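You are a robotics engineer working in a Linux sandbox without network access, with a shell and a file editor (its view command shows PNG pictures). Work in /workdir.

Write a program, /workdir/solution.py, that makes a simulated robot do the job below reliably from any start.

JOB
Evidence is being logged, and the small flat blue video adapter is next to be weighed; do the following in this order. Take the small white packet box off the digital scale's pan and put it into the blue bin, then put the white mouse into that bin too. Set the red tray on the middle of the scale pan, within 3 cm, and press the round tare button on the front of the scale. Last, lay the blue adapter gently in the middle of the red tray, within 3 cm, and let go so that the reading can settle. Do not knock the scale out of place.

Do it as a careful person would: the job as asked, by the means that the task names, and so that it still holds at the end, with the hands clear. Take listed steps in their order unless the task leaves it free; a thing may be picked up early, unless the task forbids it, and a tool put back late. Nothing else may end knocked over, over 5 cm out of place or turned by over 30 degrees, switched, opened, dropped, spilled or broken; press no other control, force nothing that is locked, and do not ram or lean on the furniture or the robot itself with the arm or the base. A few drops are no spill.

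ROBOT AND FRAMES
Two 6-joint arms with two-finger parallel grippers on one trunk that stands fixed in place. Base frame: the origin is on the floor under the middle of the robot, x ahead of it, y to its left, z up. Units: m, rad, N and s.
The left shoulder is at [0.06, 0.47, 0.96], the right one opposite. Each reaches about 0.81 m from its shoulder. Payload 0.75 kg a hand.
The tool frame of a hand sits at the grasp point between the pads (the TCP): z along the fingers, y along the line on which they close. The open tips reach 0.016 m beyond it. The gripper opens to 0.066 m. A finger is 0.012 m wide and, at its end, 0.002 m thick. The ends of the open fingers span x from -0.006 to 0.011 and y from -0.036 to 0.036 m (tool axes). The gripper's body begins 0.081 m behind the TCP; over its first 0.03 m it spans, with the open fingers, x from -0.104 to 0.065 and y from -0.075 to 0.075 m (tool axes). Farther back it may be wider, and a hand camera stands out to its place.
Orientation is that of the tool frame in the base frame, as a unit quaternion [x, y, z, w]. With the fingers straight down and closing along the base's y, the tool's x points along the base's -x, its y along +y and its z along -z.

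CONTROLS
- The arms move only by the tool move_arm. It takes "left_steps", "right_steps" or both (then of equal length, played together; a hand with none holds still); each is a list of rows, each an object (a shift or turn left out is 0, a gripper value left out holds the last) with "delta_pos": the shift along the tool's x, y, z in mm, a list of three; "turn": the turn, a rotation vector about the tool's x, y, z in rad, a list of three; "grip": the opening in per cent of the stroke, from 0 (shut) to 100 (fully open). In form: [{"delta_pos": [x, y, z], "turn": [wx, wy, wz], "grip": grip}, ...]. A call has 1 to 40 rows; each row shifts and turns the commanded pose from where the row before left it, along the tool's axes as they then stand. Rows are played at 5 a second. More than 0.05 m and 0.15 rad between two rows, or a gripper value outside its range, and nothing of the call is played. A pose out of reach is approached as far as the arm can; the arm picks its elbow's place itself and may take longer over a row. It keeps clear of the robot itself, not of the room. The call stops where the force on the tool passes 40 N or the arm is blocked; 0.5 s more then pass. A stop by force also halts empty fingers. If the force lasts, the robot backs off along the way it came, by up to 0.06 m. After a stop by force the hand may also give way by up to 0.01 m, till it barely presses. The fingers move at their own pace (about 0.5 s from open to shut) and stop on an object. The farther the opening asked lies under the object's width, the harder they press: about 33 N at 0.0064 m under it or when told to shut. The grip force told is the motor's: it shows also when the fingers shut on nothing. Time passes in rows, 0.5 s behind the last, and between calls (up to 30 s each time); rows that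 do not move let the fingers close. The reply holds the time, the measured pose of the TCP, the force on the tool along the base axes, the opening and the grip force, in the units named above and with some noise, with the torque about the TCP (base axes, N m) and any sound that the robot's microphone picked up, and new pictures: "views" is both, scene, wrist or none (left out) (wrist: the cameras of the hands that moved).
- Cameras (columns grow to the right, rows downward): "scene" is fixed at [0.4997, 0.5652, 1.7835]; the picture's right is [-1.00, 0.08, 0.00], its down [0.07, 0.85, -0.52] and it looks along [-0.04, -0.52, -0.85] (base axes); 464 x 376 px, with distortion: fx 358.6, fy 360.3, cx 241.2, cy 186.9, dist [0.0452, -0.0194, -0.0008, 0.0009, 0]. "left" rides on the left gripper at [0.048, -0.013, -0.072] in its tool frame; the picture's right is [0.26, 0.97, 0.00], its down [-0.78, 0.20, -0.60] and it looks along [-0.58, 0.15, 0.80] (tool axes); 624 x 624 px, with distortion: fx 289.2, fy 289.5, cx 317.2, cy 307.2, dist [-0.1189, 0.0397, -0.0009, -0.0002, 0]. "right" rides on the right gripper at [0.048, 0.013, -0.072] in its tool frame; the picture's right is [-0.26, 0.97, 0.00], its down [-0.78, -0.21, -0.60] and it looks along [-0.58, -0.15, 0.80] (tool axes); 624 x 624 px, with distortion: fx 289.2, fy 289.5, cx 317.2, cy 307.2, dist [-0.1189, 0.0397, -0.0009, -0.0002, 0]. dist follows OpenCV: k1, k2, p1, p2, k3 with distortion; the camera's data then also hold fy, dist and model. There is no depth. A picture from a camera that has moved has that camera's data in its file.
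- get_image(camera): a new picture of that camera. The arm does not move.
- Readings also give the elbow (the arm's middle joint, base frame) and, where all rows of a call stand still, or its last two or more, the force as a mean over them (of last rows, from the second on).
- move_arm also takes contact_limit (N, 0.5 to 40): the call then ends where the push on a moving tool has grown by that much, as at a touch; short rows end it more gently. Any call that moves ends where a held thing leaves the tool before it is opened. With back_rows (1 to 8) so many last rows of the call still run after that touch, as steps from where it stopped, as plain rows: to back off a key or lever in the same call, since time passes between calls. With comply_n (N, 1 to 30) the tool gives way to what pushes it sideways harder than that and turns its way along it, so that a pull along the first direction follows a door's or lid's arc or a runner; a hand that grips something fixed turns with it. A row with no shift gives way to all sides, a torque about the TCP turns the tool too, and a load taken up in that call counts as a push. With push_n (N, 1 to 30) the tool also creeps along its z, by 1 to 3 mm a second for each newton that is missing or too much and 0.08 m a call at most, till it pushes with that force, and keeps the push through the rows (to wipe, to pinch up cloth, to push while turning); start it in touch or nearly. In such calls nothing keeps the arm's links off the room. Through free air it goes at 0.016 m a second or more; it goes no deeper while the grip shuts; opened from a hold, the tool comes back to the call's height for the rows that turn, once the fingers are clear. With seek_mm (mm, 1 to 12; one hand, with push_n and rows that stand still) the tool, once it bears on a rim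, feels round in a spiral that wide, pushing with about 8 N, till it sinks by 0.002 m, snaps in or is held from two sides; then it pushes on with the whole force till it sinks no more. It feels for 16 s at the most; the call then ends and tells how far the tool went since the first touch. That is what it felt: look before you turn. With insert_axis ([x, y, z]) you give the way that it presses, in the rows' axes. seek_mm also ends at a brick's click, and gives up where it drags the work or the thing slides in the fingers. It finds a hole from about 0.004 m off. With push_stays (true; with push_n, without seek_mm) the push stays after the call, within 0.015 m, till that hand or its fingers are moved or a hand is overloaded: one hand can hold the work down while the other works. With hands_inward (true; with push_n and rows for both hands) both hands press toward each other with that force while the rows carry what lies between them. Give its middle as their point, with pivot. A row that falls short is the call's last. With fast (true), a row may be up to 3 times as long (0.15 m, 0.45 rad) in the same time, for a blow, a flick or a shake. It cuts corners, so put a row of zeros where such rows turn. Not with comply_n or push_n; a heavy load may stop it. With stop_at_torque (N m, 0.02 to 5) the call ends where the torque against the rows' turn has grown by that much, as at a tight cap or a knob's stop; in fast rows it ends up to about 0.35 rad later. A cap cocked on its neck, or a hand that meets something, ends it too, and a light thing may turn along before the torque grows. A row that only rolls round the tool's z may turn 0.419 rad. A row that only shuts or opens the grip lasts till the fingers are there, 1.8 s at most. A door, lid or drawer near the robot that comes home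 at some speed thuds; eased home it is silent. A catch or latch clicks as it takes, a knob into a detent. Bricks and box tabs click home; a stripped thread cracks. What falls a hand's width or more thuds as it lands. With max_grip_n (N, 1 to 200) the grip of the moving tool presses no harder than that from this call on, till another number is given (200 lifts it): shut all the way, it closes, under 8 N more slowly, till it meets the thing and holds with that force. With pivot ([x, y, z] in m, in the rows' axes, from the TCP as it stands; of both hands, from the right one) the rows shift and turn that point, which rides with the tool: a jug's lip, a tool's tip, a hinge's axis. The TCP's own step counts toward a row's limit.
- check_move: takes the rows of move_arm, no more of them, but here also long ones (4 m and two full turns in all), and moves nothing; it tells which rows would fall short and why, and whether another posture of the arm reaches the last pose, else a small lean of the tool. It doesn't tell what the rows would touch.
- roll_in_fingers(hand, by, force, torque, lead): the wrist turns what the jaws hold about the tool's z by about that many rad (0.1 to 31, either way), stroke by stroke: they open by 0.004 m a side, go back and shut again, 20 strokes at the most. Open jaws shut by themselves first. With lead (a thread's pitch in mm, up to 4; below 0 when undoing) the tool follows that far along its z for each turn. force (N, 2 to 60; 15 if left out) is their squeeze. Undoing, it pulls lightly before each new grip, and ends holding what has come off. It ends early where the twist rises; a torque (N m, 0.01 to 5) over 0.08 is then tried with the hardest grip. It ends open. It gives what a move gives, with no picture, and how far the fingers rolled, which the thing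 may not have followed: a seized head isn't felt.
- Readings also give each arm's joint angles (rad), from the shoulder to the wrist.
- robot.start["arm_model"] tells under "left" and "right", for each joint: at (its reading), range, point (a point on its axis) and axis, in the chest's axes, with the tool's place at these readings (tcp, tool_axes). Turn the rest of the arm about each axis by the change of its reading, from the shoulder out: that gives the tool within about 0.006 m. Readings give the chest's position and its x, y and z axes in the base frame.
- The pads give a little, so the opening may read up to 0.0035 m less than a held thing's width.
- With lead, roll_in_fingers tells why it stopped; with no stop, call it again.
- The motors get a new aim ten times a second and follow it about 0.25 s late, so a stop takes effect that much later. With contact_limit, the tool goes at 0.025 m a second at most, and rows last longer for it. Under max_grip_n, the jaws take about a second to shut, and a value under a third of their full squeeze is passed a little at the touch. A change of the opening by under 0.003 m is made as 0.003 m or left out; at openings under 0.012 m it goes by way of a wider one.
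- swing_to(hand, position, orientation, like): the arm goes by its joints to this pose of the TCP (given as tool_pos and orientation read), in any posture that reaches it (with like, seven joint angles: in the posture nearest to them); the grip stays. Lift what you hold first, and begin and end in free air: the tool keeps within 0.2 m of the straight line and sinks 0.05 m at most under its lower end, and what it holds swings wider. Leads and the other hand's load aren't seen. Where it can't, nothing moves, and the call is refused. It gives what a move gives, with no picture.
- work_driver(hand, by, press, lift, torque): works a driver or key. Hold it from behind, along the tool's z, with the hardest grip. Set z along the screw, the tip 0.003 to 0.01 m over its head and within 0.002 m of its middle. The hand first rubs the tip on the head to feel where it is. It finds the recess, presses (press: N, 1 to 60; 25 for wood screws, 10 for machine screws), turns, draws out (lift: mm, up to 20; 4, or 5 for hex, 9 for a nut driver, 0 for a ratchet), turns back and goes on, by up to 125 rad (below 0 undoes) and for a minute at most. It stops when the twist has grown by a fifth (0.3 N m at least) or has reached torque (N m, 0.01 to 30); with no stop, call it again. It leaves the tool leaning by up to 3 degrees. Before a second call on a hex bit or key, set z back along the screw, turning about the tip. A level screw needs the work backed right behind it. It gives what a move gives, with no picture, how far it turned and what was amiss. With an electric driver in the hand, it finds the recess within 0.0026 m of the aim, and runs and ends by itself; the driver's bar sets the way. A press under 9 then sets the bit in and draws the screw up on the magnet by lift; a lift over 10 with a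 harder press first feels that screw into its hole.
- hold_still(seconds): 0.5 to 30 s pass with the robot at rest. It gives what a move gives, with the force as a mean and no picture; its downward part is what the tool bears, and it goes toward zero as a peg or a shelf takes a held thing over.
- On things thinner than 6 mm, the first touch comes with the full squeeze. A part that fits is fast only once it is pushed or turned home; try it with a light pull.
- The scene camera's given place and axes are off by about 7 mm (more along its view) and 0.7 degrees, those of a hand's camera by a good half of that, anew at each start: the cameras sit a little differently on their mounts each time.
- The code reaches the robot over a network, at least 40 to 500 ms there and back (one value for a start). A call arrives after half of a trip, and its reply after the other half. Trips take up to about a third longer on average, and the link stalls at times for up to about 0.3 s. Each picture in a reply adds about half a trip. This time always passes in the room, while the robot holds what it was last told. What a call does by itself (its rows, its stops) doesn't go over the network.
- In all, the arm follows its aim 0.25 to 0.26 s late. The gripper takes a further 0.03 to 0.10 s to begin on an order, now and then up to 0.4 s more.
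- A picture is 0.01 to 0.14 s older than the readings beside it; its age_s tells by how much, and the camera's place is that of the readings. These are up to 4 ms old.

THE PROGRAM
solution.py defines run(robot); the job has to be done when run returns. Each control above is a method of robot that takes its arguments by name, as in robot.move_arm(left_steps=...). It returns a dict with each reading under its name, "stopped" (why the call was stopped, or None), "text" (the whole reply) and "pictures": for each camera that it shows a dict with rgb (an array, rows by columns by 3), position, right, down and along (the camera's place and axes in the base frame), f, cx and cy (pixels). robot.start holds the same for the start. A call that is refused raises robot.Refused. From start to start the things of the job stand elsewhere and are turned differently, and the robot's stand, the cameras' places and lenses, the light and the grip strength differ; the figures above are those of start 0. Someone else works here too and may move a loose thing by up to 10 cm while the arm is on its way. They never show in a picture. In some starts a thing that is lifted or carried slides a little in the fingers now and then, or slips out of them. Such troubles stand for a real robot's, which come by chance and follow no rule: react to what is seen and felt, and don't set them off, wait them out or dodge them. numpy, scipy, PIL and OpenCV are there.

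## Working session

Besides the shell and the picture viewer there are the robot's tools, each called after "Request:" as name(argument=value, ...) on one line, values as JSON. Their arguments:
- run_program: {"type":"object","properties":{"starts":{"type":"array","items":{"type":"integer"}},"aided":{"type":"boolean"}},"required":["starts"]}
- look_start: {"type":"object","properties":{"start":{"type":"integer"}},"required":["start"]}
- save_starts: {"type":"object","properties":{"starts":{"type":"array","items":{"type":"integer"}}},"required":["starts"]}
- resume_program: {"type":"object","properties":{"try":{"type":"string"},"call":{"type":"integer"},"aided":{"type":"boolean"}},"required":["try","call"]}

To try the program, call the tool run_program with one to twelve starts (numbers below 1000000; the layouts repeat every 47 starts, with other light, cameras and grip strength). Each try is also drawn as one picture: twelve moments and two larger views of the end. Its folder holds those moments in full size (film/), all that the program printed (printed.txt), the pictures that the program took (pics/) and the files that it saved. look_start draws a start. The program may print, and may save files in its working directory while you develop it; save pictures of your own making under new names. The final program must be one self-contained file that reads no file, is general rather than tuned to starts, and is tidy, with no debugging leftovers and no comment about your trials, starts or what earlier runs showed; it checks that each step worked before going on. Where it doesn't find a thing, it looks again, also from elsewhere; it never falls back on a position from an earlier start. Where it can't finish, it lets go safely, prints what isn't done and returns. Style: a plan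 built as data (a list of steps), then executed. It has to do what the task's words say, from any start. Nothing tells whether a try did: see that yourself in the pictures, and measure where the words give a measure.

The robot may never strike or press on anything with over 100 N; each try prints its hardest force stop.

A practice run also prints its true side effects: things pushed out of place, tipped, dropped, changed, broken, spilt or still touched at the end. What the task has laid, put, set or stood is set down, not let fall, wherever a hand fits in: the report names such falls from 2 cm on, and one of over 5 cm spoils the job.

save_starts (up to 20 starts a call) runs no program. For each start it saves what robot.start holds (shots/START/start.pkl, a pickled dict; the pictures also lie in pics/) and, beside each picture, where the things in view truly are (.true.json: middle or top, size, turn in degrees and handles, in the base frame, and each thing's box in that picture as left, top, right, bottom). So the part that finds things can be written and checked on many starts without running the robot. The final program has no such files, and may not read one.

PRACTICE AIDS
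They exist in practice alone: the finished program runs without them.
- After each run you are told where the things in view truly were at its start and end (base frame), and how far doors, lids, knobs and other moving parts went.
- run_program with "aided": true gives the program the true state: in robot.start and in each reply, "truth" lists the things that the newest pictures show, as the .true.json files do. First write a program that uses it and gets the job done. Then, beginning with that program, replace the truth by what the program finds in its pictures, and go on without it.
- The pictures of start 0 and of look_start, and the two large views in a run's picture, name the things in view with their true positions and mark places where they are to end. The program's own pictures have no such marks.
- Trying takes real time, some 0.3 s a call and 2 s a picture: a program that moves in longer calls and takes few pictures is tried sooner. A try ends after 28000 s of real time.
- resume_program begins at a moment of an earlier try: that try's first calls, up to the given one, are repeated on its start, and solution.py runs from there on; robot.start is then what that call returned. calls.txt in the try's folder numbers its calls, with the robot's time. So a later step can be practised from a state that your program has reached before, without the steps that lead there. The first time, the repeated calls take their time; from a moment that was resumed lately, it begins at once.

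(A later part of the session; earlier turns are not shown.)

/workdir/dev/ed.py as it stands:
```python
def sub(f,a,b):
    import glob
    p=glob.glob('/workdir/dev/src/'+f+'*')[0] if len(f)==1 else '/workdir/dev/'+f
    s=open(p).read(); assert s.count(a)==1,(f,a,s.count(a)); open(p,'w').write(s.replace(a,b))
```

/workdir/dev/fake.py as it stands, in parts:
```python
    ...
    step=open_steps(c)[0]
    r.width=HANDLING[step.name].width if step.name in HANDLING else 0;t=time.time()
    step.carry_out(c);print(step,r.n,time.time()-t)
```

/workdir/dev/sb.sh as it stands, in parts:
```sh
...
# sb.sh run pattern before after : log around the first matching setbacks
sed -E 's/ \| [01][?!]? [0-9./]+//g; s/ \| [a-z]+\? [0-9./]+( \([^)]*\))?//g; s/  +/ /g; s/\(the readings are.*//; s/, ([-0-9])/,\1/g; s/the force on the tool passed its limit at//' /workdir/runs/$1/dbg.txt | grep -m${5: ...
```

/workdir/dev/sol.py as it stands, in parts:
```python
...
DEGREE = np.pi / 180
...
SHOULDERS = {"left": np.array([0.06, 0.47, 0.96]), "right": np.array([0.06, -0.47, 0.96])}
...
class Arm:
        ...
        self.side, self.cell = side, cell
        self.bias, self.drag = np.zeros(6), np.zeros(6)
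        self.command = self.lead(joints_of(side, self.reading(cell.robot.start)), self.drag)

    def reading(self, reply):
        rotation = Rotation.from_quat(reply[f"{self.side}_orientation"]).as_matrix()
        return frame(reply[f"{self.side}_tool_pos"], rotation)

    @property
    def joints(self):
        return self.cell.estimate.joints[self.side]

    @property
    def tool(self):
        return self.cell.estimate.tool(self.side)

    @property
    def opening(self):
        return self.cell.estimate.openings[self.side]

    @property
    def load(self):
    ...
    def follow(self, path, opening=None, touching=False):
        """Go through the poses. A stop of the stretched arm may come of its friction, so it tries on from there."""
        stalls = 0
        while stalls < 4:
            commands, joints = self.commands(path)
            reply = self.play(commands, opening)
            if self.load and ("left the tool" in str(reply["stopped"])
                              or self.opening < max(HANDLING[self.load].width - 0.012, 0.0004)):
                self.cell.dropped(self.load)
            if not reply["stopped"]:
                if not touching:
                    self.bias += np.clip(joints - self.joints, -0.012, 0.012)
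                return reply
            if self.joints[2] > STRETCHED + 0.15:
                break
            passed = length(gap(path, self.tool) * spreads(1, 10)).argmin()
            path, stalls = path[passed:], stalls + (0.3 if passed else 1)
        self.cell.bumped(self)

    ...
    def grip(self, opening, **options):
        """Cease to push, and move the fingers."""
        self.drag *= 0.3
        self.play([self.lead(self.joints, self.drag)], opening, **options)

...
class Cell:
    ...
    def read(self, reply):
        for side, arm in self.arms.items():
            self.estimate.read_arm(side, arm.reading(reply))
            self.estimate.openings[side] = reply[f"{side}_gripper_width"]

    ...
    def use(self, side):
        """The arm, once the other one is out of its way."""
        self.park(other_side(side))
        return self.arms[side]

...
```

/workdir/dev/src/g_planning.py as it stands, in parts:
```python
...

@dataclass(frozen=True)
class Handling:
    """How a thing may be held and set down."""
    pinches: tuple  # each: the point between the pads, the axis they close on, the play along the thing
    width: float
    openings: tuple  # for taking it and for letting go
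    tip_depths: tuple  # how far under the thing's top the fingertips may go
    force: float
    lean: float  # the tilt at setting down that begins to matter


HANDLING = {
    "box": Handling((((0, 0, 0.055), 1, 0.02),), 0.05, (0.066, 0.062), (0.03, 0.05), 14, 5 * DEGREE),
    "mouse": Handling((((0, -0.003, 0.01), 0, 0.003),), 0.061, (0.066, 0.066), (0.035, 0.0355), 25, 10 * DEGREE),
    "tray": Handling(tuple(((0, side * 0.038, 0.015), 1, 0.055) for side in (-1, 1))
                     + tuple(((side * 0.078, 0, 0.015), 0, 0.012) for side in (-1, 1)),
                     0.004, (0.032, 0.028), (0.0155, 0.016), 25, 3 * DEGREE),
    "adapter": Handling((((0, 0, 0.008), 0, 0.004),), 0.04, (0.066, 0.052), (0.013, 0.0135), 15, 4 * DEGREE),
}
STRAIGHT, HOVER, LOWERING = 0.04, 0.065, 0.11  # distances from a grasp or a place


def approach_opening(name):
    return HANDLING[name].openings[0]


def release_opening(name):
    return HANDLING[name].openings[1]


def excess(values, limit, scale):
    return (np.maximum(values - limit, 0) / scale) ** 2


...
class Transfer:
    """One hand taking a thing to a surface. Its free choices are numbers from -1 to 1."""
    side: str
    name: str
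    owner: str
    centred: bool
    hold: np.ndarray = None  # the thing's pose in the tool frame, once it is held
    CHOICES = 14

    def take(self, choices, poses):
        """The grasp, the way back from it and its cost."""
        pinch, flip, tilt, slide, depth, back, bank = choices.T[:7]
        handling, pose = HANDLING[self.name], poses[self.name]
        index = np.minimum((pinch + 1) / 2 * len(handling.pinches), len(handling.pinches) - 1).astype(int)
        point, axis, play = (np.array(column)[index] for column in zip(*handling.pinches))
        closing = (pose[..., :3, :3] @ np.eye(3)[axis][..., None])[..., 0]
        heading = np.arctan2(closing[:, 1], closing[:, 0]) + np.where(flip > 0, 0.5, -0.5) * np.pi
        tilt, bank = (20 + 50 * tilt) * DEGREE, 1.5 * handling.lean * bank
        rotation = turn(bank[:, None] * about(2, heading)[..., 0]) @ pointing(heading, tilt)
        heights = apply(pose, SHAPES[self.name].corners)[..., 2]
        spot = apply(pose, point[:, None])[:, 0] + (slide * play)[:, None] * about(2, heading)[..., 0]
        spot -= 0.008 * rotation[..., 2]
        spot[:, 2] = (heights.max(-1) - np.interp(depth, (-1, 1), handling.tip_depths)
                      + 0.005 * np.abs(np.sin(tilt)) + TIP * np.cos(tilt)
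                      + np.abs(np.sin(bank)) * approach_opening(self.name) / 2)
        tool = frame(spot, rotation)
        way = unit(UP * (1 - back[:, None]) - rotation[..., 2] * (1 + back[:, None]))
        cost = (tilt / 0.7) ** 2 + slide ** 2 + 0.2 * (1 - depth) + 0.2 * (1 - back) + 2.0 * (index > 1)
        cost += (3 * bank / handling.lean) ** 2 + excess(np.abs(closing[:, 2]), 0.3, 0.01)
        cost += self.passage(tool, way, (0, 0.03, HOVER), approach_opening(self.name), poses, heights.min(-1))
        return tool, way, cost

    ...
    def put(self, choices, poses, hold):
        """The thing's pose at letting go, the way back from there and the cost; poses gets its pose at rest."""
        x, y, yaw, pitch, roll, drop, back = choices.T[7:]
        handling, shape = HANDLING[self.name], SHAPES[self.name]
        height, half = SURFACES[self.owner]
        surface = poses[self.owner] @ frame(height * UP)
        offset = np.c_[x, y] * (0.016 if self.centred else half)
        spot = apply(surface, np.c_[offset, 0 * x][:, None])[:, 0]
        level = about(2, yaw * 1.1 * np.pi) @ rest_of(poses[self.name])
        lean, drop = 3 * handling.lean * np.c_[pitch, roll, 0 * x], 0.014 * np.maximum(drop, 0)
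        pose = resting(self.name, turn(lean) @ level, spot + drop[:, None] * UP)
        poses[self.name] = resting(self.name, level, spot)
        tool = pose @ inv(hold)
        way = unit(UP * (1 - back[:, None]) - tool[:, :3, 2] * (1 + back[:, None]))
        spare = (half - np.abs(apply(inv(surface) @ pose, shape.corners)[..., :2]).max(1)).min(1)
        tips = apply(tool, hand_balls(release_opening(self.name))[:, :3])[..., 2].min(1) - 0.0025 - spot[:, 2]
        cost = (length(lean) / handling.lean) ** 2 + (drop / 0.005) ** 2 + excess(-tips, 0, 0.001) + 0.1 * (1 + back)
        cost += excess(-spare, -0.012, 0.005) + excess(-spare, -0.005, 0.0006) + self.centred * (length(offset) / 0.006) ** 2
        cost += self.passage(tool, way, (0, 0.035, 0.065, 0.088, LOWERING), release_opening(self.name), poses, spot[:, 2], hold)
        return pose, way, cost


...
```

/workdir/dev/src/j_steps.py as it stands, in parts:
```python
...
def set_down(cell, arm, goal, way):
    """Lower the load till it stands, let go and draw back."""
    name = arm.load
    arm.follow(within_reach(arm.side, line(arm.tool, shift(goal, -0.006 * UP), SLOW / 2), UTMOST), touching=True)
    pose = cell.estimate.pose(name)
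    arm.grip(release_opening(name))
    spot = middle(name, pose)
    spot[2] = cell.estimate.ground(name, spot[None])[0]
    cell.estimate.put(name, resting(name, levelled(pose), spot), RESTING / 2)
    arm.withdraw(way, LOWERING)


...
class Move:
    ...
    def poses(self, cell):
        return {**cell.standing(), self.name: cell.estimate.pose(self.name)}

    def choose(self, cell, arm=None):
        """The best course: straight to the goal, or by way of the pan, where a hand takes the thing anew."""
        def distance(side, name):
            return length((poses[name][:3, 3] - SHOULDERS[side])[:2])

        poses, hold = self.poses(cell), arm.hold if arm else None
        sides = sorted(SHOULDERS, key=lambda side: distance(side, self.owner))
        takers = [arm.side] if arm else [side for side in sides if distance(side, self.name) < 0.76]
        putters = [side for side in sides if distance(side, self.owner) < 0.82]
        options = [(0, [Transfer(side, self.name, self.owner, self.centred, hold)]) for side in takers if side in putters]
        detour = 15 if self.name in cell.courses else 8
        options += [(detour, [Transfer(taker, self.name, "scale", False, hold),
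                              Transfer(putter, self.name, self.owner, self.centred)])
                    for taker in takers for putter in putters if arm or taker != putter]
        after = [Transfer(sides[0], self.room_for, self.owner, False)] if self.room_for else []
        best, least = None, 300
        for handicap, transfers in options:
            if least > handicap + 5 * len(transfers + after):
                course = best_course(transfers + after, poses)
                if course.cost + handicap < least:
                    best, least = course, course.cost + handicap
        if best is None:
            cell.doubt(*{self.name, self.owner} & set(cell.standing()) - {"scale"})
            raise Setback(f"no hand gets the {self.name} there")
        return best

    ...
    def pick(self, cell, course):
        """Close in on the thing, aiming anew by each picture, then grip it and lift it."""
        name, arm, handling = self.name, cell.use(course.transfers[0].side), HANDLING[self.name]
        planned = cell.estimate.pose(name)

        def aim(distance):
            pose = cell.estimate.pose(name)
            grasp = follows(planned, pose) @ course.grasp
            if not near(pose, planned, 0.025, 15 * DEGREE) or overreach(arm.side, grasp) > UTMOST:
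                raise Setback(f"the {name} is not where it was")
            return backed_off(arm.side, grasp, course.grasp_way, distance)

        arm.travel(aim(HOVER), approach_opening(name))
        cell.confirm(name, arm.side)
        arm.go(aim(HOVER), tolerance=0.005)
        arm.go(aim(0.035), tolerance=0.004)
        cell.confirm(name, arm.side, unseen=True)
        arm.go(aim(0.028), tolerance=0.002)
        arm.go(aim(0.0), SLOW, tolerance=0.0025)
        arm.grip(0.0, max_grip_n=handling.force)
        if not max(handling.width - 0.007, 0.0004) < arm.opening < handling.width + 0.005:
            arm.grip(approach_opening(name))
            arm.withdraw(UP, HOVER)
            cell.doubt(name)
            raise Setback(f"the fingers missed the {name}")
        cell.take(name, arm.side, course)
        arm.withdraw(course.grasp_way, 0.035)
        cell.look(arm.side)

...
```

```bash
cd /workdir/dev; cat > /tmp/e1.py <<'EOF'
from ed import sub
import re
s=open('src/g_planning.py').read()
a,b=s.index('@dataclass(frozen=True)\nclass Handling'),s.index('def excess(')
s=s[:a]+'''@dataclass(frozen=True)
class Handling:
    """How a thing may be held and set down."""
    pinches: tuple  # each: the point between the pads, the axis they close on, the play along the thing
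    width: float
    approach: float  # the opening for taking it
    release: float  # the opening for letting go
    tip_depths: tuple  # how far under the thing's top the fingertips may go
    force: float
    lean: float  # the tilt at setting down that begins to matter


TRAY_PINCHES = (*(((0, side * 0.038, 0.015), 1, 0.055) for side in (-1, 1)),
                *(((side * 0.078, 0, 0.015), 0, 0.012) for side in (-1, 1)))
HANDLINGS = {  # the first is preferred
    "box": [Handling((((0, 0, 0.055), 1, 0.02),), 0.05, 0.066, 0.062, (0.03, 0.05), 14, 5 * DEGREE)],
    "mouse": [Handling((((0, -0.003, 0.01), 0, 0.003),), 0.061, 0.066, 0.066, (0.035, 0.0355), 25, 10 * DEGREE)],
    "tray": [Handling(TRAY_PINCHES, 0.004, 0.032, 0.028, (0.0155, 0.016), 25, 3 * DEGREE)],
    "adapter": [Handling((((0, 0, 0.008), 0, 0.004),), 0.04, 0.066, 0.052, (0.013, 0.0135), 15, 4 * DEGREE),
                Handling((((0, -0.006, 0.008), 1, 0.002),), 0.052, 0.066, 0.062, (0.013, 0.0135), 15, 4 * DEGREE)],
}
STRAIGHT, HOVER, LOWERING = 0.04, 0.065, 0.11  # distances from a grasp or a place


'''+s[b:]
s=s.replace('approach_opening(self.name)','handling.approach').replace('release_opening(self.name)','handling.release').replace('HANDLING[self.name]','self.handling')
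s=s.replace('''    hold: np.ndarray = None  # the thing's pose in the tool frame, once it is held
    CHOICES = 14
''','''    style: int = 0
    hold: np.ndarray = None  # the thing's pose in the tool frame, once it is held
    CHOICES = 14

    @property
    def handling(self):
        return HANDLINGS[self.name][self.style]
''')
open('src/g_planning.py','w').write(s)
sub('h','HANDLING[self.load].width','self.handling.width')
sub('h','''    @property
    def stretch(self):''','''    @property
    def handling(self):
        return self.cell.courses[self.load].transfers[0].handling

    @property
    def stretch(self):''')
sub('j','arm.grip(release_opening(name))','arm.grip(arm.handling.release)')
sub('j','''        name, arm, handling = self.name, cell.use(course.transfers[0].side), HANDLING[self.name]''','''        name, arm, handling = self.name, cell.use(course.transfers[0].side), course.transfers[0].handling''')
s=open('src/j_steps.py').read().replace('approach_opening(name)','handling.approach');open('src/j_steps.py','w').write(s)
a,b=s.index('        poses, hold = self.poses(cell), arm.hold if arm else None'),s.index('        after = [Transfer(sides[0]')
s=s[:a]+'''        poses = self.poses(cell)
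        sides = sorted(SHOULDERS, key=lambda side: distance(side, self.owner))
        putters = [side for side in sides if distance(side, self.owner) < 0.82]
        if arm:
            firsts = [replace(cell.courses[self.name].transfers[0], owner=self.owner, centred=self.centred, hold=arm.hold)]
        else:
            firsts = [Transfer(side, self.name, self.owner, self.centred, style) for side in sides
                      for style in range(len(HANDLINGS[self.name])) if distance(side, self.name) < 0.76]
        detour = 15 if self.name in cell.courses else 8
        options = [(10 * first.style, [first]) for first in firsts if first.side in putters]
        options += [(10 * first.style + detour, [replace(first, owner="scale", centred=False),
                                                 Transfer(putter, self.name, self.owner, self.centred)])
                    for first in firsts for putter in putters if arm or first.style or first.side != putter]
'''+s[b:]
open('src/j_steps.py','w').write(s)
EOF
PYTHONPATH=. python3 /tmp/e1.py; grep -n "HANDLING\b\|_opening(" src/*.py debug.py; export OMP_NUM_THREADS=1; bash build.sh dev; sed -i 's/r.width=HANDLING\[step.name\].width if step.name in HANDLING/r.width=HANDLINGS[step.name][0].width if step.name in HANDLINGS/' fake.py; sed -i 's/^KW=.*/KW=lambda name:[dict(style=i) for i in range(len(HANDLINGS[name]))]/' z6.py; python3 fake.py && python3 z6.py adapter
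```

```text
look over the desk 19 0.2951335906982422
find the things 31 0.2523365020751953
find the things 46 0.2556328773498535
put the box into the bin 224 18.179134607315063
put the mouse into the bin 424 4.950112819671631
put the tray on the scale 685 9.415835857391357
press the tare button 792 0.24071168899536133
put the adapter into the tray 1062 4.660746097564697
adapter 141 >30: 0.00 >100: 0.00 >300: 0.00
```

```bash
cd /workdir; for r in 015_start29 015_start33 015_start38 015_start32; do echo == $r; grep -B3 -A1 "SETBACK\|STOP" runs/$r/dbg.txt | sed -E 's/ \| [01][?!]? [0-9./]+//g; s/  +/ /g' | cut -c1-230; done
```

```text
== 015_start29
 #18 t69 r n1 to [0.48 0.035 1.045] err [-0.5 -1. -0.7] 0.5 F[-4.0, -9.6, 0.5] w66.0 b-14/8 e0.43
 #19 t76 r n8 to [0.501 0.036 1.026] err [1.8 0.3 2.5] 0.3 F[-9.2, -17.1, -2.0] w66.0 b-21/20 e0.33
 #20 grip 0 -> 49.2 force 11.6
 #21 STOP ['stopped in row 4 (right hand): the force on the tool passed its limit at 40 N (the readings are from after the stop); the commanded pose is now the measured one']
 #22 STOP ['stopped in row 16 (right hand): the force on the tool passed its limit at 40 N (the readings are from after the stop); the commanded pose is now the measured one']
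 #23 t85 r n5 to [0.478 0.036 1.06 ] err [ 0.6 -0.2 2.4] 0.6 F[9.9, 21.4, 5.7] w49.2 b-7/12 e0.39
--
 #35 grip 62 -> 62.4 force 0.1
 #36 t122 r n11 to [ 0.634 -0.15 1.045] err [-1. -0.6 2.5] 0.4 F[-1.2, 1.2, -9.8] w62.4 b10/-4 e0.97
#37 look right ['box'] 0.9s | sca 0.96/0.3 (1 -4 0 y-1) | box? 1.00/0.2 (-0 -6 -0 y-1)
SETBACK the box is not where it was
 #38 t126 r n9 to [ 0.53 -0.204 1.083] err [ 0.7 -3.7 3.7] 1.1 F[-22.6, -12.1, -13.5] w66.0 b15/-2 e0.74
--
plan r:tray>scale cost 4.0 tilt 39 target [0.511 0.106 0.947] lean 1 3.7s
 #63 t187 r n39 to [ 0.353 -0.319 0.915] err [-3.1 2.1 -4.6] 1.3 F[-1.4, 2.5, 5.5] w31.5 b4/3 e2.29
#64 look right ['tray'] 1.5s | bin 0.97/0.2 (-2 -6 -0 y-1) | tra! -0.10/0.8 (-54 77 0 y-0)
SETBACK the tray is not where it was
 #65 t192 r n12 to [ 0.434 -0.332 1.163] err [-0.3 -3.7 3.5] 0.5 F[-19.1, -7.1, -16.9] w65.4 b12/-3 e0.70
== 015_start33
plan r:mouse>bin cost 3.0 tilt 11 target [ 0.65 -0.265 0.852] lean 9 2.3s
 #60 t220 r n12 to [ 0.343 -0.155 0.923] err [-1.8 0.5 1.3] 0.3 F[11.7, 11.3, -3.0] w65.9 b-8/3 e1.61
#61 look right ['mouse'] 6.5s | sca 0.98/0.3 (-2 1 0 y0) | box? 1.00/0.2 (-1 -1 0 y0) | bin 0.98/0.4 (-1 -1 -0 y1) | tra 1.00/0.3 (-3 -1 0 y0) | mou 0.93/1.0 (-3 -1 2 y-0)
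SETBACK the mouse is not where it was
plan r:mouse>bin cost 3.6 tilt 16 target [ 0.653 -0.258 0.853] lean 5 2.9s
--
 #128 t400 l n1 to [0.464 0.467 0.887] err [-0.3 0.7 0.4] 0.4 F[0.6, 0.0, 5.9] w65.9 b-4/3 e1.66
 #129 t403 l n8 to [0.466 0.466 0.859] err [-0.7 0.4 -0. ] 0.2 F[2.8, 1.4, 6.1] w65.9 b-3/1 e1.69
 #130 grip 0 -> 39.4 force 13.0
 #131 STOP ['stopped in row 6 (left hand): the held thing left the tool; the commanded pose is now the measured one']
SETBACK the adapter slipped out of the fingers
 #132 t411 l n10 to [0.377 0.429 1.106] err [-2.6 0.6 3.9] 1.2 F[1.0, 1.4, -7.3] w65.9 b12/-6 e1.52
== 015_start38
 #34 grip 62 -> 62.1 force 0.1
 #35 t142 r n11 to [ 0.657 -0.172 1.06 ] err [-0. 0.8 2.3] 0.4 F[-2.2, 0.0, -8.0] w62.1 b-2/-6 e0.62
#36 look right ['box'] 1.0s | sca 0.94/0.5 (3 1 -0 y-0) | bin? 1.00/0.1 (1 -1 0 y-1)
SETBACK the box is not where it was
 #37 t150 r n13 to [ 0.548 -0.192 1.045] err [-1.7 -1.5 -1.4] 0.5 F[-20.6, -11.5, -10.4] w66.0 b5/-18 e0.74
== 015_start32
plan r:mouse>bin cost 1.6 tilt 17 target [ 0.598 -0.226 0.85 ] lean 7 2.5s
 #39 t128 r n25 to [ 0.345 -0.183 0.921] err [ 1.2 -1.3 -1.3] 0.8 F[10.3, 8.2, -3.5] w65.9 b-5/2 e1.66
#40 look right ['mouse'] 5.8s | sca 0.78/0.3 (6 -4 -0 y-0) | mou 0.77/1.0 (4 -2 2 y2)
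SETBACK the mouse is not where it was
plan r:mouse>bin cost 1.1 tilt 5 target [ 0.596 -0.23 0.851] lean 7 2.6s
--
plan l:adapter>tray cost 0.4 tilt 12 target [0.51 0.109 0.951] lean 0 2.2s
 #99 t289 l n18 to [0.428 0.407 0.923] err [-1.5 4.3 -1.6] 0.2 F[1.7, 0.0, 6.9] w65.9 b-5/-4 e1.86
#100 look left ['adapter'] 1.2s | sca? 0.92/0.1 (5 -3 0 y-0) | ada 0.95/0.9 (2 1 -0 y0)
SETBACK the adapter is not where it was
plan l:adapter>tray cost 0.4 tilt 12 target [0.51 0.11 0.951] lean 0 2.3s
```

```bash
cd /workdir; ls runs | wc -l; grep -B3 -A6 "slipped out" runs/*/dbg.txt | grep -v "^--" | sed -E 's/ \| [01][?!]? [0-9./]+//g; s/  +/ /g; s/runs.//; s/.dbg.txt//' | grep "STOP\|SETBACK\|grip\| to \[" | cut -c1-170 | head -70
```

```text
59
009_start2- #44 grip 0 -> 60.2 force 22.4
009_start2- #45 STOP stopped in row 5 (right hand): the held thing left the tool; the commanded pose is now the measured one ['stopped in row 5 (right hand): the held thi
009_start2:SETBACK the mouse slipped out of the fingers
009_start2- #46 t120 r n9 to [ 0.33 -0.176 1.096] err [-0.2 -2.3 9.3] 1.1 F[-8.7, -11.6, -9.1] w66.0
009_start2- #48 t130 r n8 to [ 0.343 -0.148 0.922] err [ 1.2 -2. -0.1] 0.2 F[0.8, 0.1, 6.3] w66.0
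009_start2-SETBACK the mouse is not where it was
010_start0- #65 t227 r n4 to [ 0.576 -0.163 0.932] err [-0.4 1.4 10.4] 1.2 F[5.8, 3.6, 10.7] w59.8
010_start0- #66 t228 r n1 to [ 0.576 -0.163 0.932] err [-0.3 0.3 5. ] 0.4 F[-19.6, -7.7, 2.3] w60.0
010_start0- #67 STOP ['stopped in row 4 (right hand): the held thing left the tool; the commanded pose is now the measured one']
010_start0:SETBACK the mouse slipped out of the fingers
010_start0- #68 t237 r n26 to [ 0.507 -0.197 1.058] err [-2.6 -3. 12.4] 1.4 F[21.3, 13.6, 8.5] w66.0
010_start0- #70 t247 r n12 to [ 0.386 -0.269 0.913] err [3.4 1.5 2.4] 0.8 F[2.8, 0.5, 5.8] w31.8
010_start0- #72 t250 r n1 to [ 0.383 -0.271 0.913] err [-0.3 1.2 0.3] 0.2 F[7.7, 9.7, -6.7] w31.8
010_start45- #140 STOP ['stopped in row 1 (left hand): the held thing left the tool; the commanded pose is now the measured one']
010_start45:SETBACK the adapter slipped out of the fingers
010_start45- #141 t437 l n16 to [0.429 0.479 1.066] err [-3. -1.3 6. ] 1.1 F[-3.9, 0.3, -10.1] w65.8
010_start45- #143 t445 l n14 to [0.458 0.483 0.92 ] err [3.1 1. 1.2] 0.4 F[3.5, 0.8, 7.5] w65.8
010_start45- #145 t449 l n1 to [0.457 0.485 0.92 ] err [ 0.4 -0.4 -1.2] 0.4 F[17.0, 2.5, -1.3] w65.8
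013_start6- #49 STOP ['stopped in row 27 (right hand): the held thing left the tool; the commanded pose is now the measured one']
013_start6:SETBACK the box slipped out of the fingers
013_start6- #50 t226 r n7 to [ 0.525 -0.124 1.056] err [-0.6 -1.8 13.5] 1.5 F[22.3, 16.2, 7.1] w66.0
013_start6- #52 t260 r n14 to [ 0.381 -0.133 0.924] err [0.6 1.8 4.7] 1.0 F[13.7, 14.5, 1.2] w66.0
013_start6- #93 t415 r n7 to [ 0.459 -0.247 0.864] err [ 0.7 -1.3 0.2] 0.4 F[-4.5, -1.2, 4.8] w31.6
013_start6- #94 grip 0 -> 2.0 force 33.0
013_start6- #95 STOP ['stopped in row 5 (right hand): the held thing left the tool; the commanded pose is now the measured one']
013_start6:SETBACK the tray slipped out of the fingers
013_start6- #96 t425 r n22 to [ 0.444 -0.309 1.148] err [-1.2 -1.6 5.6] 0.9 F[-19.1, -8.5, -16.4] w66.0
013_start6- #98 t452 r n20 to [ 0.411 -0.244 0.911] err [ 1.8 2.7 -0.5] 0.5 F[2.9, -0.2, 3.8] w31.6
013_start6- #108 STOP ['stopped in row 5 (right hand): the held thing left the tool; the commanded pose is now the measured one']
013_start6:SETBACK the tray slipped out of the fingers
013_start6- #109 t484 r n17 to [ 0.442 -0.268 1.072] err [-0.9 -1. 6.5] 1.1 F[-16.0, -8.6, -10.7] w66.0
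013_start6- #111 t509 r n22 to [ 0.388 -0.227 0.926] err [0.9 1.5 1.4] 0.2 F[9.9, 11.0, 0.2] w32.3
015_start33- #129 t403 l n8 to [0.466 0.466 0.859] err [-0.7 0.4 -0. ] 0.2 F[2.8, 1.4, 6.1] w65.9 b-3/1 e1.69
015_start33- #130 grip 0 -> 39.4 force 13.0
015_start33- #131 STOP ['stopped in row 6 (left hand): the held thing left the tool; the commanded pose is now the measured one']
015_start33:SETBACK the adapter slipped out of the fingers
015_start33- #132 t411 l n10 to [0.377 0.429 1.106] err [-2.6 0.6 3.9] 1.2 F[1.0, 1.4, -7.3] w65.9 b12/-6 e1.52
015_start33- #134 t419 l n9 to [0.457 0.469 0.924] err [ 3.5 -0.5 2.2] 0.6 F[-12.5, -1.4, 0.0] w65.9 b9/4 e1.58
015_start33- #136 t422 l n1 to [0.456 0.471 0.924] err [-1.2 0.4 0.1] 0.4 F[15.5, -0.6, -0.6] w65.9 b12/1 e1.60
```

Request:
run_program(starts=[40,41,42,43,44,46,1,2,3,4,5,8], aided=true)

```text
start 40: the program ran to its end; ended at 715 s after 190 calls; force stops 0; side effects: none; picture: runs/016_start40/film.png
truly, at the start (base frame, m): screen wipes box middle [0.51, 0.14, 1.0], turned 180.0 degrees; parts bin middle [0.611, -0.089, 0.885], turned -93.0 degrees; mouse middle [0.433, -0.045, 0.857], turned 10.0 degrees; reject tray middle [0.41, -0.241, 0.852], turned 180.0 degrees; parcel scale pan top [0.51, 0.21, 0.945], turned -90.0 degrees; parcel scale tare button middle [0.346, 0.15, 0.904], slid to -0.0 (shut 0.0, open 0.002); video adapter middle [0.538, 0.443, 0.848], turned -78.0 degrees; parcel scale middle [0.49, 0.21, 1.05], turned -90.0 degrees; mouse middle [0.52, -0.5, 0.857], turned -95.0 degrees; tied power cable middle [0.64, -0.7, 1.199], turned -175.0 degrees
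truly, at the end (base frame, m): screen wipes box middle [0.662, -0.111, 0.899], turned 3.0 degrees; parts bin middle [0.611, -0.089, 0.885], turned -93.0 degrees; mouse middle [0.578, -0.078, 0.861], turned -61.0 degrees; reject tray middle [0.511, 0.208, 0.957], turned 145.0 degrees; parcel scale pan top [0.51, 0.21, 0.945], turned -90.0 degrees; parcel scale tare button middle [0.346, 0.15, 0.904], slid to -0.0 (shut 0.0, open 0.002); video adapter middle [0.515, 0.207, 0.956], turned -34.0 degrees; mouse middle [0.52, -0.5, 0.857], turned -95.0 degrees; parcel scale middle [0.49, 0.21, 1.05], turned -90.0 degrees; note pad middle [0.45, 0.8, 0.87], turned -160.0 degrees
truly, parts that move: parcel scale tare button slides from 0 (shut) to 2 (open) mm: -0 at the start, -0 to 2 on the way, -0 at the end; second near repair desk laptop lid turns from 0 (shut) to 130 (open) degrees: -0 at the start, -0 to -0 on the way, -0 at the end
put the box into the bin: the box slipped out of the fingers
put the adapter into the tray: the adapter is not where it was

start 41: the program ran to its end; ended at 470 s after 147 calls; force stops 1, the hardest at 40 N; side effects: none; picture: runs/016_start41/film.png
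truly, at the start (base frame, m): screen wipes box middle [0.51, 0.09, 1.0], turned 180.0 degrees; parts bin middle [0.594, -0.121, 0.885], turned 93.0 degrees; mouse middle [0.368, -0.17, 0.857], turned -90.0 degrees; reject tray middle [0.406, -0.264, 0.852], turned 180.0 degrees; parcel scale pan top [0.51, 0.16, 0.945], turned -90.0 degrees; parcel scale tare button middle [0.346, 0.1, 0.904], slid to -0.0 (shut 0.0, open 0.002); video adapter middle [0.419, 0.402, 0.848], turned -155.0 degrees; note pad middle [0.45, 0.75, 0.87], turned -160.0 degrees; parcel scale middle [0.49, 0.16, 1.05], turned -90.0 degrees; second near repair desk laptop lid middle [0.57, 0.72, 0.864], turned to -0.0 degrees (shut 0.0, open 130.0); laptop middle [0.57, 0.72, 0.849], turned -176.0 degrees
truly, at the end (base frame, m): screen wipes box middle [0.644, -0.142, 0.899], turned 64.0 degrees; parts bin middle [0.594, -0.121, 0.885], turned 93.0 degrees; mouse middle [0.562, -0.126, 0.861], turned -76.0 degrees; reject tray middle [0.51, 0.157, 0.957], turned -113.0 degrees; parcel scale pan top [0.51, 0.16, 0.945], turned -90.0 degrees; parcel scale tare button middle [0.346, 0.1, 0.904], slid to -0.0 (shut 0.0, open 0.002); video adapter middle [0.51, 0.158, 0.956], turned -113.0 degrees; mouse middle [0.52, -0.55, 0.857], turned -95.0 degrees; parcel scale middle [0.49, 0.16, 1.05], turned -90.0 degrees
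truly, parts that move: parcel scale tare button slides from 0 (shut) to 2 (open) mm: -0 at the start, -0 to 2 on the way, -0 at the end; second near repair desk laptop lid turns from 0 (shut) to 130 (open) degrees: -0 at the start, -0 to -0 on the way, -0 at the end

start 42: the program ran to its end; ended at 366 s after 120 calls; force stops 0; side effects: none; picture: runs/016_start42/film.png
truly, at the start (base frame, m): screen wipes box middle [0.51, 0.04, 1.0], turned 180.0 degrees; parts bin middle [0.605, -0.234, 0.885], turned 84.0 degrees; mouse middle [0.404, -0.225, 0.857], turned -38.0 degrees; reject tray middle [0.432, -0.418, 0.852], turned 180.0 degrees; parcel scale pan top [0.51, 0.11, 0.945], turned -90.0 degrees; parcel scale tare button middle [0.346, 0.05, 0.904], slid to -0.0 (shut 0.0, open 0.002); video adapter middle [0.531, 0.355, 0.848], turned -65.0 degrees; parcel scale middle [0.49, 0.11, 1.05], turned -90.0 degrees
truly, at the end (base frame, m): screen wipes box middle [0.663, -0.238, 0.899], turned -107.0 degrees; parts bin middle [0.605, -0.234, 0.885], turned 84.0 degrees; mouse middle [0.569, -0.227, 0.861], turned 71.0 degrees; reject tray middle [0.509, 0.111, 0.957], turned 114.0 degrees; parcel scale pan top [0.51, 0.11, 0.945], turned -90.0 degrees; parcel scale tare button middle [0.346, 0.05, 0.904], slid to -0.0 (shut 0.0, open 0.002); video adapter middle [0.511, 0.112, 0.956], turned 115.0 degrees; mouse middle [0.52, -0.6, 0.857], turned -95.0 degrees
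truly, parts that move: parcel scale tare button slides from 0 (shut) to 2 (open) mm: -0 at the start, -0 to 2 on the way, -0 at the end; second near repair desk laptop lid turns from 0 (shut) to 130 (open) degrees: -0 at the start, -0 to -0 on the way, -0 at the end

start 43: the program ran to its end; ended at 448 s after 151 calls; force stops 0; side effects: none; picture: runs/016_start43/film.png
truly, at the start (base frame, m): screen wipes box middle [0.51, 0.04, 1.0], turned 180.0 degrees; parts bin middle [0.558, -0.197, 0.885], turned 180.0 degrees; mouse middle [0.377, -0.238, 0.857], turned -57.0 degrees; reject tray middle [0.426, -0.367, 0.852], turned 180.0 degrees; parcel scale pan top [0.51, 0.11, 0.945], turned -90.0 degrees; parcel scale tare button middle [0.346, 0.05, 0.904], slid to -0.0 (shut 0.0, open 0.002); video adapter middle [0.457, 0.363, 0.848], turned 149.0 degrees; note pad middle [0.45, 0.7, 0.87], turned -160.0 degrees; second near repair desk laptop lid middle [0.57, 0.67, 0.864], turned to -0.0 degrees (shut 0.0, open 130.0); parcel scale middle [0.49, 0.11, 1.05], turned -90.0 degrees; laptop middle [0.57, 0.67, 0.849], turned -176.0 degrees; laptop power adapter middle [0.63, 0.66, 0.887], turned -172.0 degrees
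truly, at the end (base frame, m): screen wipes box middle [0.562, -0.134, 0.899], turned -177.0 degrees; parts bin middle [0.558, -0.197, 0.885], turned 180.0 degrees; mouse middle [0.562, -0.242, 0.861], turned -153.0 degrees; reject tray middle [0.506, 0.112, 0.957], turned 115.0 degrees; parcel scale pan top [0.51, 0.11, 0.945], turned -90.0 degrees; parcel scale tare button middle [0.346, 0.05, 0.904], slid to -0.0 (shut 0.0, open 0.002); video adapter middle [0.506, 0.112, 0.956], turned 114.0 degrees; note pad middle [0.45, 0.7, 0.87], turned -160.0 degrees; mouse middle [0.52, -0.6, 0.857], turned -95.0 degrees; second near repair desk laptop lid middle [0.57, 0.67, 0.864], turned to -0.0 degrees (shut 0.0, open 130.0); laptop middle [0.57, 0.67, 0.849], turned -176.0 degrees; laptop power adapter middle [0.63, 0.66, 0.887], turned -172.0 degrees
truly, parts that move: parcel scale tare button slides from 0 (shut) to 2 (open) mm: -0 at the start, -0 to 2 on the way, -0 at the end; second near repair desk laptop lid turns from 0 (shut) to 130 (open) degrees: -0 at the start, -0 to -0 on the way, -0 at the end
put the tray on the scale: the tray slipped out of the fingers
put the adapter into the tray: the adapter slipped out of the fingers
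put the adapter into the tray: the adapter slipped out of the fingers

start 44: the program ran to its end; ended at 424 s after 122 calls; force stops 0; side effects: none; picture: runs/016_start44/film.png
truly, at the start (base frame, m): screen wipes box middle [0.51, 0.04, 1.0], turned 180.0 degrees; parts bin middle [0.62, -0.242, 0.885], turned 178.0 degrees; mouse middle [0.417, -0.187, 0.857], turned 74.0 degrees; reject tray middle [0.434, -0.383, 0.852], turned 180.0 degrees; parcel scale pan top [0.51, 0.11, 0.945], turned -90.0 degrees; parcel scale tare button middle [0.346, 0.05, 0.904], slid to -0.0 (shut 0.0, open 0.002); video adapter middle [0.426, 0.433, 0.848], turned 119.0 degrees; parcel scale middle [0.49, 0.11, 1.05], turned -90.0 degrees
truly, at the end (base frame, m): screen wipes box middle [0.622, -0.177, 0.899], turned -178.0 degrees; parts bin middle [0.62, -0.242, 0.885], turned 179.0 degrees; mouse middle [0.614, -0.281, 0.861], turned 162.0 degrees; reject tray middle [0.509, 0.111, 0.957], turned -64.0 degrees; parcel scale pan top [0.51, 0.11, 0.945], turned -90.0 degrees; parcel scale tare button middle [0.346, 0.05, 0.904], slid to -0.0 (shut 0.0, open 0.002); video adapter middle [0.509, 0.11, 0.956], turned 115.0 degrees; note pad middle [0.45, 0.7, 0.87], turned -160.0 degrees; mouse middle [0.52, -0.6, 0.857], turned -95.0 degrees; second near repair desk laptop lid middle [0.57, 0.67, 0.864], turned to -0.0 degrees (shut 0.0, open 130.0); laptop middle [0.57, 0.67, 0.849], turned -176.0 degrees
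truly, parts that move: parcel scale tare button slides from 0 (shut) to 2 (open) mm: -0 at the start, -0 to 2 on the way, -0 at the end; second near repair desk laptop lid turns from 0 (shut) to 130 (open) degrees: -0 at the start, -0 to -0 on the way, -0 at the end

start 46: the program ran to its end; ended at 453 s after 142 calls; force stops 0; side effects: none; picture: runs/016_start46/film.png
truly, at the start (base frame, m): screen wipes box middle [0.51, 0.04, 1.0], turned 180.0 degrees; parts bin middle [0.609, -0.217, 0.885], turned -174.0 degrees; mouse middle [0.349, -0.218, 0.857], turned -101.0 degrees; reject tray middle [0.422, -0.408, 0.852], turned 180.0 degrees; parcel scale pan top [0.51, 0.11, 0.945], turned -90.0 degrees; parcel scale tare button middle [0.346, 0.05, 0.904], slid to -0.0 (shut 0.0, open 0.002); video adapter middle [0.504, 0.335, 0.848], turned 177.0 degrees; note pad middle [0.45, 0.7, 0.87], turned -160.0 degrees; second near repair desk laptop lid middle [0.57, 0.67, 0.864], turned to -0.0 degrees (shut 0.0, open 130.0); laptop middle [0.57, 0.67, 0.849], turned -176.0 degrees; parcel scale middle [0.49, 0.11, 1.05], turned -90.0 degrees; laptop power adapter middle [0.63, 0.66, 0.887], turned -172.0 degrees
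truly, at the end (base frame, m): screen wipes box middle [0.638, -0.167, 0.899], turned -100.0 degrees; parts bin middle [0.609, -0.217, 0.885], turned -174.0 degrees; mouse middle [0.598, -0.247, 0.861], turned -84.0 degrees; reject tray middle [0.507, 0.111, 0.957], turned 118.0 degrees; parcel scale pan top [0.51, 0.11, 0.945], turned -90.0 degrees; parcel scale tare button middle [0.346, 0.05, 0.904], slid to -0.0 (shut 0.0, open 0.002); video adapter middle [0.506, 0.111, 0.956], turned -64.0 degrees; note pad middle [0.45, 0.7, 0.87], turned -160.0 degrees; mouse middle [0.52, -0.6, 0.857], turned -95.0 degrees; second near repair desk laptop lid middle [0.57, 0.67, 0.864], turned to -0.0 degrees (shut 0.0, open 130.0); laptop middle [0.57, 0.67, 0.849], turned -176.0 degrees; laptop power adapter middle [0.63, 0.66, 0.887], turned -172.0 degrees
truly, parts that move: parcel scale tare button slides from 0 (shut) to 2 (open) mm: -0 at the start, -0 to 2 on the way, -0 at the end; second near repair desk laptop lid turns from 0 (shut) to 130 (open) degrees: -0 at the start, -0 to -0 on the way, -0 at the end
put the tray on the scale: the tray is not where it was
put the tray on the scale: the tray is not where it was
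put the adapter into the tray: the adapter slipped out of the fingers

start 1: the program ran to its end; ended at 343 s after 119 calls; force stops 4, the hardest at 40 N; side effects: none; picture: runs/016_start1/film.png
truly, at the start (base frame, m): screen wipes box middle [0.51, -0.06, 1.0], turned 180.0 degrees; parts bin middle [0.58, -0.27, 0.885], turned -180.0 degrees; mouse middle [0.346, -0.309, 0.857], turned -65.0 degrees; reject tray middle [0.435, -0.429, 0.852], turned -180.0 degrees; parcel scale pan top [0.51, 0.01, 0.945], turned -90.0 degrees; parcel scale tare button middle [0.346, -0.05, 0.904], slid to -0.0 (shut 0.0, open 0.002); video adapter middle [0.453, 0.312, 0.848], turned 170.0 degrees; note pad middle [0.45, 0.6, 0.87], turned -160.0 degrees; parcel scale middle [0.49, 0.01, 1.05], turned -90.0 degrees; second near repair desk laptop lid middle [0.57, 0.57, 0.864], turned to -0.0 degrees (shut 0.0, open 130.0); laptop middle [0.57, 0.57, 0.849], turned -176.0 degrees; laptop power adapter middle [0.63, 0.56, 0.887], turned -172.0 degrees
truly, at the end (base frame, m): screen wipes box middle [0.571, -0.215, 0.899], turned -159.0 degrees; parts bin middle [0.58, -0.27, 0.885], turned -180.0 degrees; mouse middle [0.585, -0.309, 0.861], turned -162.0 degrees; reject tray middle [0.513, 0.01, 0.957], turned -115.0 degrees; parcel scale pan top [0.51, 0.01, 0.945], turned -90.0 degrees; parcel scale tare button middle [0.346, -0.05, 0.904], slid to -0.0 (shut 0.0, open 0.002); video adapter middle [0.516, 0.009, 0.956], turned -114.0 degrees; note pad middle [0.45, 0.6, 0.87], turned -160.0 degrees; second near repair desk laptop lid middle [0.57, 0.57, 0.864], turned to -0.0 degrees (shut 0.0, open 130.0); laptop middle [0.57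, 0.57, 0.849], turned -176.0 degrees; laptop power adapter middle [0.63, 0.56, 0.887], turned -172.0 degrees
truly, parts that move: parcel scale tare button slides from 0 (shut) to 2 (open) mm: -0 at the start, -0 to 2 on the way, -0 at the end; second near repair desk laptop lid turns from 0 (shut) to 130 (open) degrees: -0 at the start, -0 to -0 on the way, -0 at the end

start 2: the program ran to its end; ended at 371 s after 120 calls; force stops 0; side effects: none; picture: runs/016_start2/film.png
truly, at the start (base frame, m): screen wipes box middle [0.51, 0.04, 1.0], turned 180.0 degrees; parts bin middle [0.601, -0.22, 0.885], turned -94.0 degrees; mouse middle [0.364, -0.139, 0.857], turned -71.0 degrees; reject tray middle [0.436, -0.385, 0.852], turned 180.0 degrees; parcel scale pan top [0.51, 0.11, 0.945], turned -90.0 degrees; parcel scale tare button middle [0.346, 0.05, 0.904], slid to -0.0 (shut 0.0, open 0.002); video adapter middle [0.43, 0.42, 0.848], turned 174.0 degrees; note pad middle [0.45, 0.7, 0.87], turned -160.0 degrees; second near repair desk laptop lid middle [0.57, 0.67, 0.864], turned to -0.0 degrees (shut 0.0, open 130.0); laptop middle [0.57, 0.67, 0.849], turned -176.0 degrees; parcel scale middle [0.49, 0.11, 1.05], turned -90.0 degrees; laptop power adapter middle [0.63, 0.66, 0.887], turned -172.0 degrees
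truly, at the end (base frame, m): screen wipes box middle [0.65, -0.216, 0.899], turned 176.0 degrees; parts bin middle [0.601, -0.22, 0.885], turned -94.0 degrees; mouse middle [0.561, -0.215, 0.861], turned -58.0 degrees; reject tray middle [0.508, 0.113, 0.957], turned 116.0 degrees; parcel scale pan top [0.51, 0.11, 0.945], turned -90.0 degrees; parcel scale tare button middle [0.346, 0.05, 0.904], slid to -0.0 (shut 0.0, open 0.002); video adapter middle [0.507, 0.112, 0.956], turned -65.0 degrees; mouse middle [0.52, -0.6, 0.857], turned -95.0 degrees; second near repair desk laptop lid middle [0.57, 0.67, 0.864], turned to -0.0 degrees (shut 0.0, open 130.0); laptop middle [0.57, 0.67, 0.849], turned -176.0 degrees
truly, parts that move: parcel scale tare button slides from 0 (shut) to 2 (open) mm: -0 at the start, -0 to 2 on the way, -0 at the end; second near repair desk laptop lid turns from 0 (shut) to 130 (open) degrees: -0 at the start, -0 to -0 on the way, -0 at the end
put the mouse into the bin: the mouse is not where it was

start 3: the program ran to its end; ended at 351 s after 117 calls; force stops 0; side effects: none; picture: runs/016_start3/film.png
truly, at the start (base frame, m): screen wipes box middle [0.51, 0.04, 1.0], turned 180.0 degrees; parts bin middle [0.643, -0.282, 0.885], turned -176.0 degrees; mouse middle [0.417, -0.181, 0.857], turned -94.0 degrees; reject tray middle [0.437, -0.337, 0.852], turned 180.0 degrees; parcel scale pan top [0.51, 0.11, 0.945], turned -90.0 degrees; parcel scale tare button middle [0.346, 0.05, 0.904], slid to -0.0 (shut 0.0, open 0.002); video adapter middle [0.43, 0.426, 0.848], turned -81.0 degrees; note pad middle [0.45, 0.7, 0.87], turned -160.0 degrees; parcel scale middle [0.49, 0.11, 1.05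], turned -90.0 degrees; second near repair desk laptop lid middle [0.57, 0.67, 0.864], turned to -0.0 degrees (shut 0.0, open 130.0); laptop middle [0.57, 0.67, 0.849], turned -176.0 degrees; laptop power adapter middle [0.63, 0.66, 0.887], turned -172.0 degrees
truly, at the end (base frame, m): screen wipes box middle [0.674, -0.232, 0.899], turned -107.0 degrees; parts bin middle [0.643, -0.282, 0.885], turned -176.0 degrees; mouse middle [0.629, -0.309, 0.861], turned -73.0 degrees; reject tray middle [0.509, 0.105, 0.957], turned -115.0 degrees; parcel scale pan top [0.51, 0.11, 0.945], turned -90.0 degrees; parcel scale tare button middle [0.346, 0.05, 0.904], slid to -0.0 (shut 0.0, open 0.002); video adapter middle [0.508, 0.104, 0.956], turned -116.0 degrees; mouse middle [0.52, -0.6, 0.857], turned -95.0 degrees; second near repair desk laptop lid middle [0.57, 0.67, 0.864], turned to -0.0 degrees (shut 0.0, open 130.0)
truly, parts that move: parcel scale tare button slides from 0 (shut) to 2 (open) mm: -0 at the start, -0 to 2 on the way, -0 at the end; second near repair desk laptop lid turns from 0 (shut) to 130 (open) degrees: -0 at the start, -0 to -0 on the way, -0 at the end

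start 4: the program ran to its end; ended at 329 s after 116 calls; force stops 0; side effects: none; picture: runs/016_start4/film.png
truly, at the start (base frame, m): screen wipes box middle [0.51, 0.04, 1.0], turned 180.0 degrees; parts bin middle [0.58, -0.17, 0.885], turned -180.0 degrees; mouse middle [0.399, -0.152, 0.857], turned -35.0 degrees; reject tray middle [0.407, -0.332, 0.852], turned 180.0 degrees; parcel scale pan top [0.51, 0.11, 0.945], turned -90.0 degrees; parcel scale tare button middle [0.346, 0.05, 0.904], slid to -0.0 (shut 0.0, open 0.002); video adapter middle [0.533, 0.394, 0.848], turned -108.0 degrees; parcel scale middle [0.49, 0.11, 1.05], turned -90.0 degrees
truly, at the end (base frame, m): screen wipes box middle [0.574, -0.112, 0.899], turned -169.0 degrees; parts bin middle [0.58, -0.17, 0.885], turned -180.0 degrees; mouse middle [0.572, -0.205, 0.861], turned 6.0 degrees; reject tray middle [0.51, 0.112, 0.957], turned -112.0 degrees; parcel scale pan top [0.51, 0.11, 0.945], turned -90.0 degrees; parcel scale tare button middle [0.346, 0.05, 0.904], slid to -0.0 (shut 0.0, open 0.002); video adapter middle [0.511, 0.11, 0.956], turned -110.0 degrees; note pad middle [0.45, 0.7, 0.87], turned -160.0 degrees; mouse middle [0.52, -0.6, 0.857], turned -95.0 degrees; second near repair desk laptop lid middle [0.57, 0.67, 0.864], turned to -0.0 degrees (shut 0.0, open 130.0); laptop middle [0.57, 0.67, 0.849], turned -176.0 degrees; laptop power adapter middle [0.63, 0.66, 0.887], turned -172.0 degrees
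truly, parts that move: parcel scale tare button slides from 0 (shut) to 2 (open) mm: -0 at the start, -0 to 2 on the way, -0 at the end; second near repair desk laptop lid turns from 0 (shut) to 130 (open) degrees: -0 at the start, -0 to -0 on the way, -0 at the end

start 5: the program ran to its end; ended at 453 s after 151 calls; force stops 0; side effects: none; picture: runs/016_start5/film.png
truly, at the start (base frame, m): screen wipes box middle [0.51, 0.04, 1.0], turned 180.0 degrees; parts bin middle [0.635, -0.197, 0.885], turned -96.0 degrees; mouse middle [0.39, -0.252, 0.857], turned 22.0 degrees; reject tray middle [0.427, -0.417, 0.852], turned 180.0 degrees; parcel scale tare button middle [0.346, 0.05, 0.904], slid to -0.0 (shut 0.0, open 0.002); video adapter middle [0.389, 0.431, 0.848], turned -156.0 degrees; note pad middle [0.45, 0.7, 0.87], turned -160.0 degrees; parcel scale middle [0.49, 0.11, 1.05], turned -90.0 degrees; second near repair desk laptop lid middle [0.57, 0.67, 0.864], turned to -0.0 degrees (shut 0.0, open 130.0); laptop middle [0.57, 0.67, 0.849], turned -176.0 degrees; laptop power adapter middle [0.63, 0.66, 0.887], turned -172.0 degrees
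truly, at the end (base frame, m): screen wipes box middle [0.68, -0.209, 0.899], turned 153.0 degrees; parts bin middle [0.635, -0.197, 0.885], turned -96.0 degrees; mouse middle [0.598, -0.182, 0.861], turned 118.0 degrees; reject tray middle [0.509, 0.108, 0.957], turned -115.0 degrees; parcel scale pan top [0.51, 0.11, 0.945], turned -90.0 degrees; parcel scale tare button middle [0.346, 0.05, 0.904], slid to -0.0 (shut 0.0, open 0.002); video adapter middle [0.511, 0.105, 0.956], turned -116.0 degrees; note pad middle [0.45, 0.7, 0.87], turned -160.0 degrees; mouse middle [0.52, -0.6, 0.857], turned -95.0 degrees; second near repair desk laptop lid middle [0.57, 0.67, 0.864], turned to -0.0 degrees (shut 0.0, open 130.0); laptop middle [0.57, 0.67, 0.849], turned -176.0 degrees; laptop power adapter middle [0.63, 0.66, 0.887], turned -172.0 degrees
truly, parts that move: parcel scale tare button slides from 0 (shut) to 2 (open) mm: -0 at the start, -0 to 2 on the way, -0 at the end; second near repair desk laptop lid turns from 0 (shut) to 130 (open) degrees: -0 at the start, -0 to -0 on the way, -0 at the end
put the box into the bin: the box has slid in the fingers
put the box into the bin: the box is not where it was
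put the tray on the scale: the tray slipped out of the fingers
put the tray on the scale: the tray slipped out of the fingers

start 8: the program ran to its end; ended at 335 s after 118 calls; force stops 0; side effects: none; picture: runs/016_start8/film.png
truly, at the start (base frame, m): screen wipes box middle [0.51, 0.04, 1.0], turned 180.0 degrees; parts bin middle [0.588, -0.228, 0.885], turned -2.0 degrees; mouse middle [0.35, -0.144, 0.857], turned -15.0 degrees; reject tray middle [0.396, -0.293, 0.852], turned 180.0 degrees; parcel scale pan top [0.51, 0.11, 0.945], turned -90.0 degrees; parcel scale tare button middle [0.346, 0.05, 0.904], slid to -0.0 (shut 0.0, open 0.002); video adapter middle [0.409, 0.41, 0.848], turned -148.0 degrees; parcel scale middle [0.49, 0.11, 1.05], turned -90.0 degrees
truly, at the end (base frame, m): screen wipes box middle [0.61, -0.18, 0.899], turned -96.0 degrees; parts bin middle [0.588, -0.228, 0.885], turned -2.0 degrees; mouse middle [0.594, -0.27, 0.861], turned -39.0 degrees; reject tray middle [0.511, 0.109, 0.957], turned -116.0 degrees; parcel scale pan top [0.51, 0.11, 0.945], turned -90.0 degrees; parcel scale tare button middle [0.346, 0.05, 0.904], slid to -0.0 (shut 0.0, open 0.002); video adapter middle [0.512, 0.109, 0.956], turned -115.0 degrees; note pad middle [0.45, 0.7, 0.87], turned -160.0 degrees; mouse middle [0.52, -0.6, 0.857], turned -95.0 degrees; second near repair desk laptop lid middle [0.57, 0.67, 0.864], turned to -0.0 degrees (shut 0.0, open 130.0); laptop middle [0.57, 0.67, 0.849], turned -176.0 degrees; laptop power adapter middle [0.63, 0.66, 0.887], turned -172.0 degrees
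truly, parts that move: parcel scale tare button slides from 0 (shut) to 2 (open) mm: -0 at the start, -0 to 2 on the way, -0 at the end; second near repair desk laptop lid turns from 0 (shut) to 130 (open) degrees: -0 at the start, -0 to -0 on the way, -0 at the end
```

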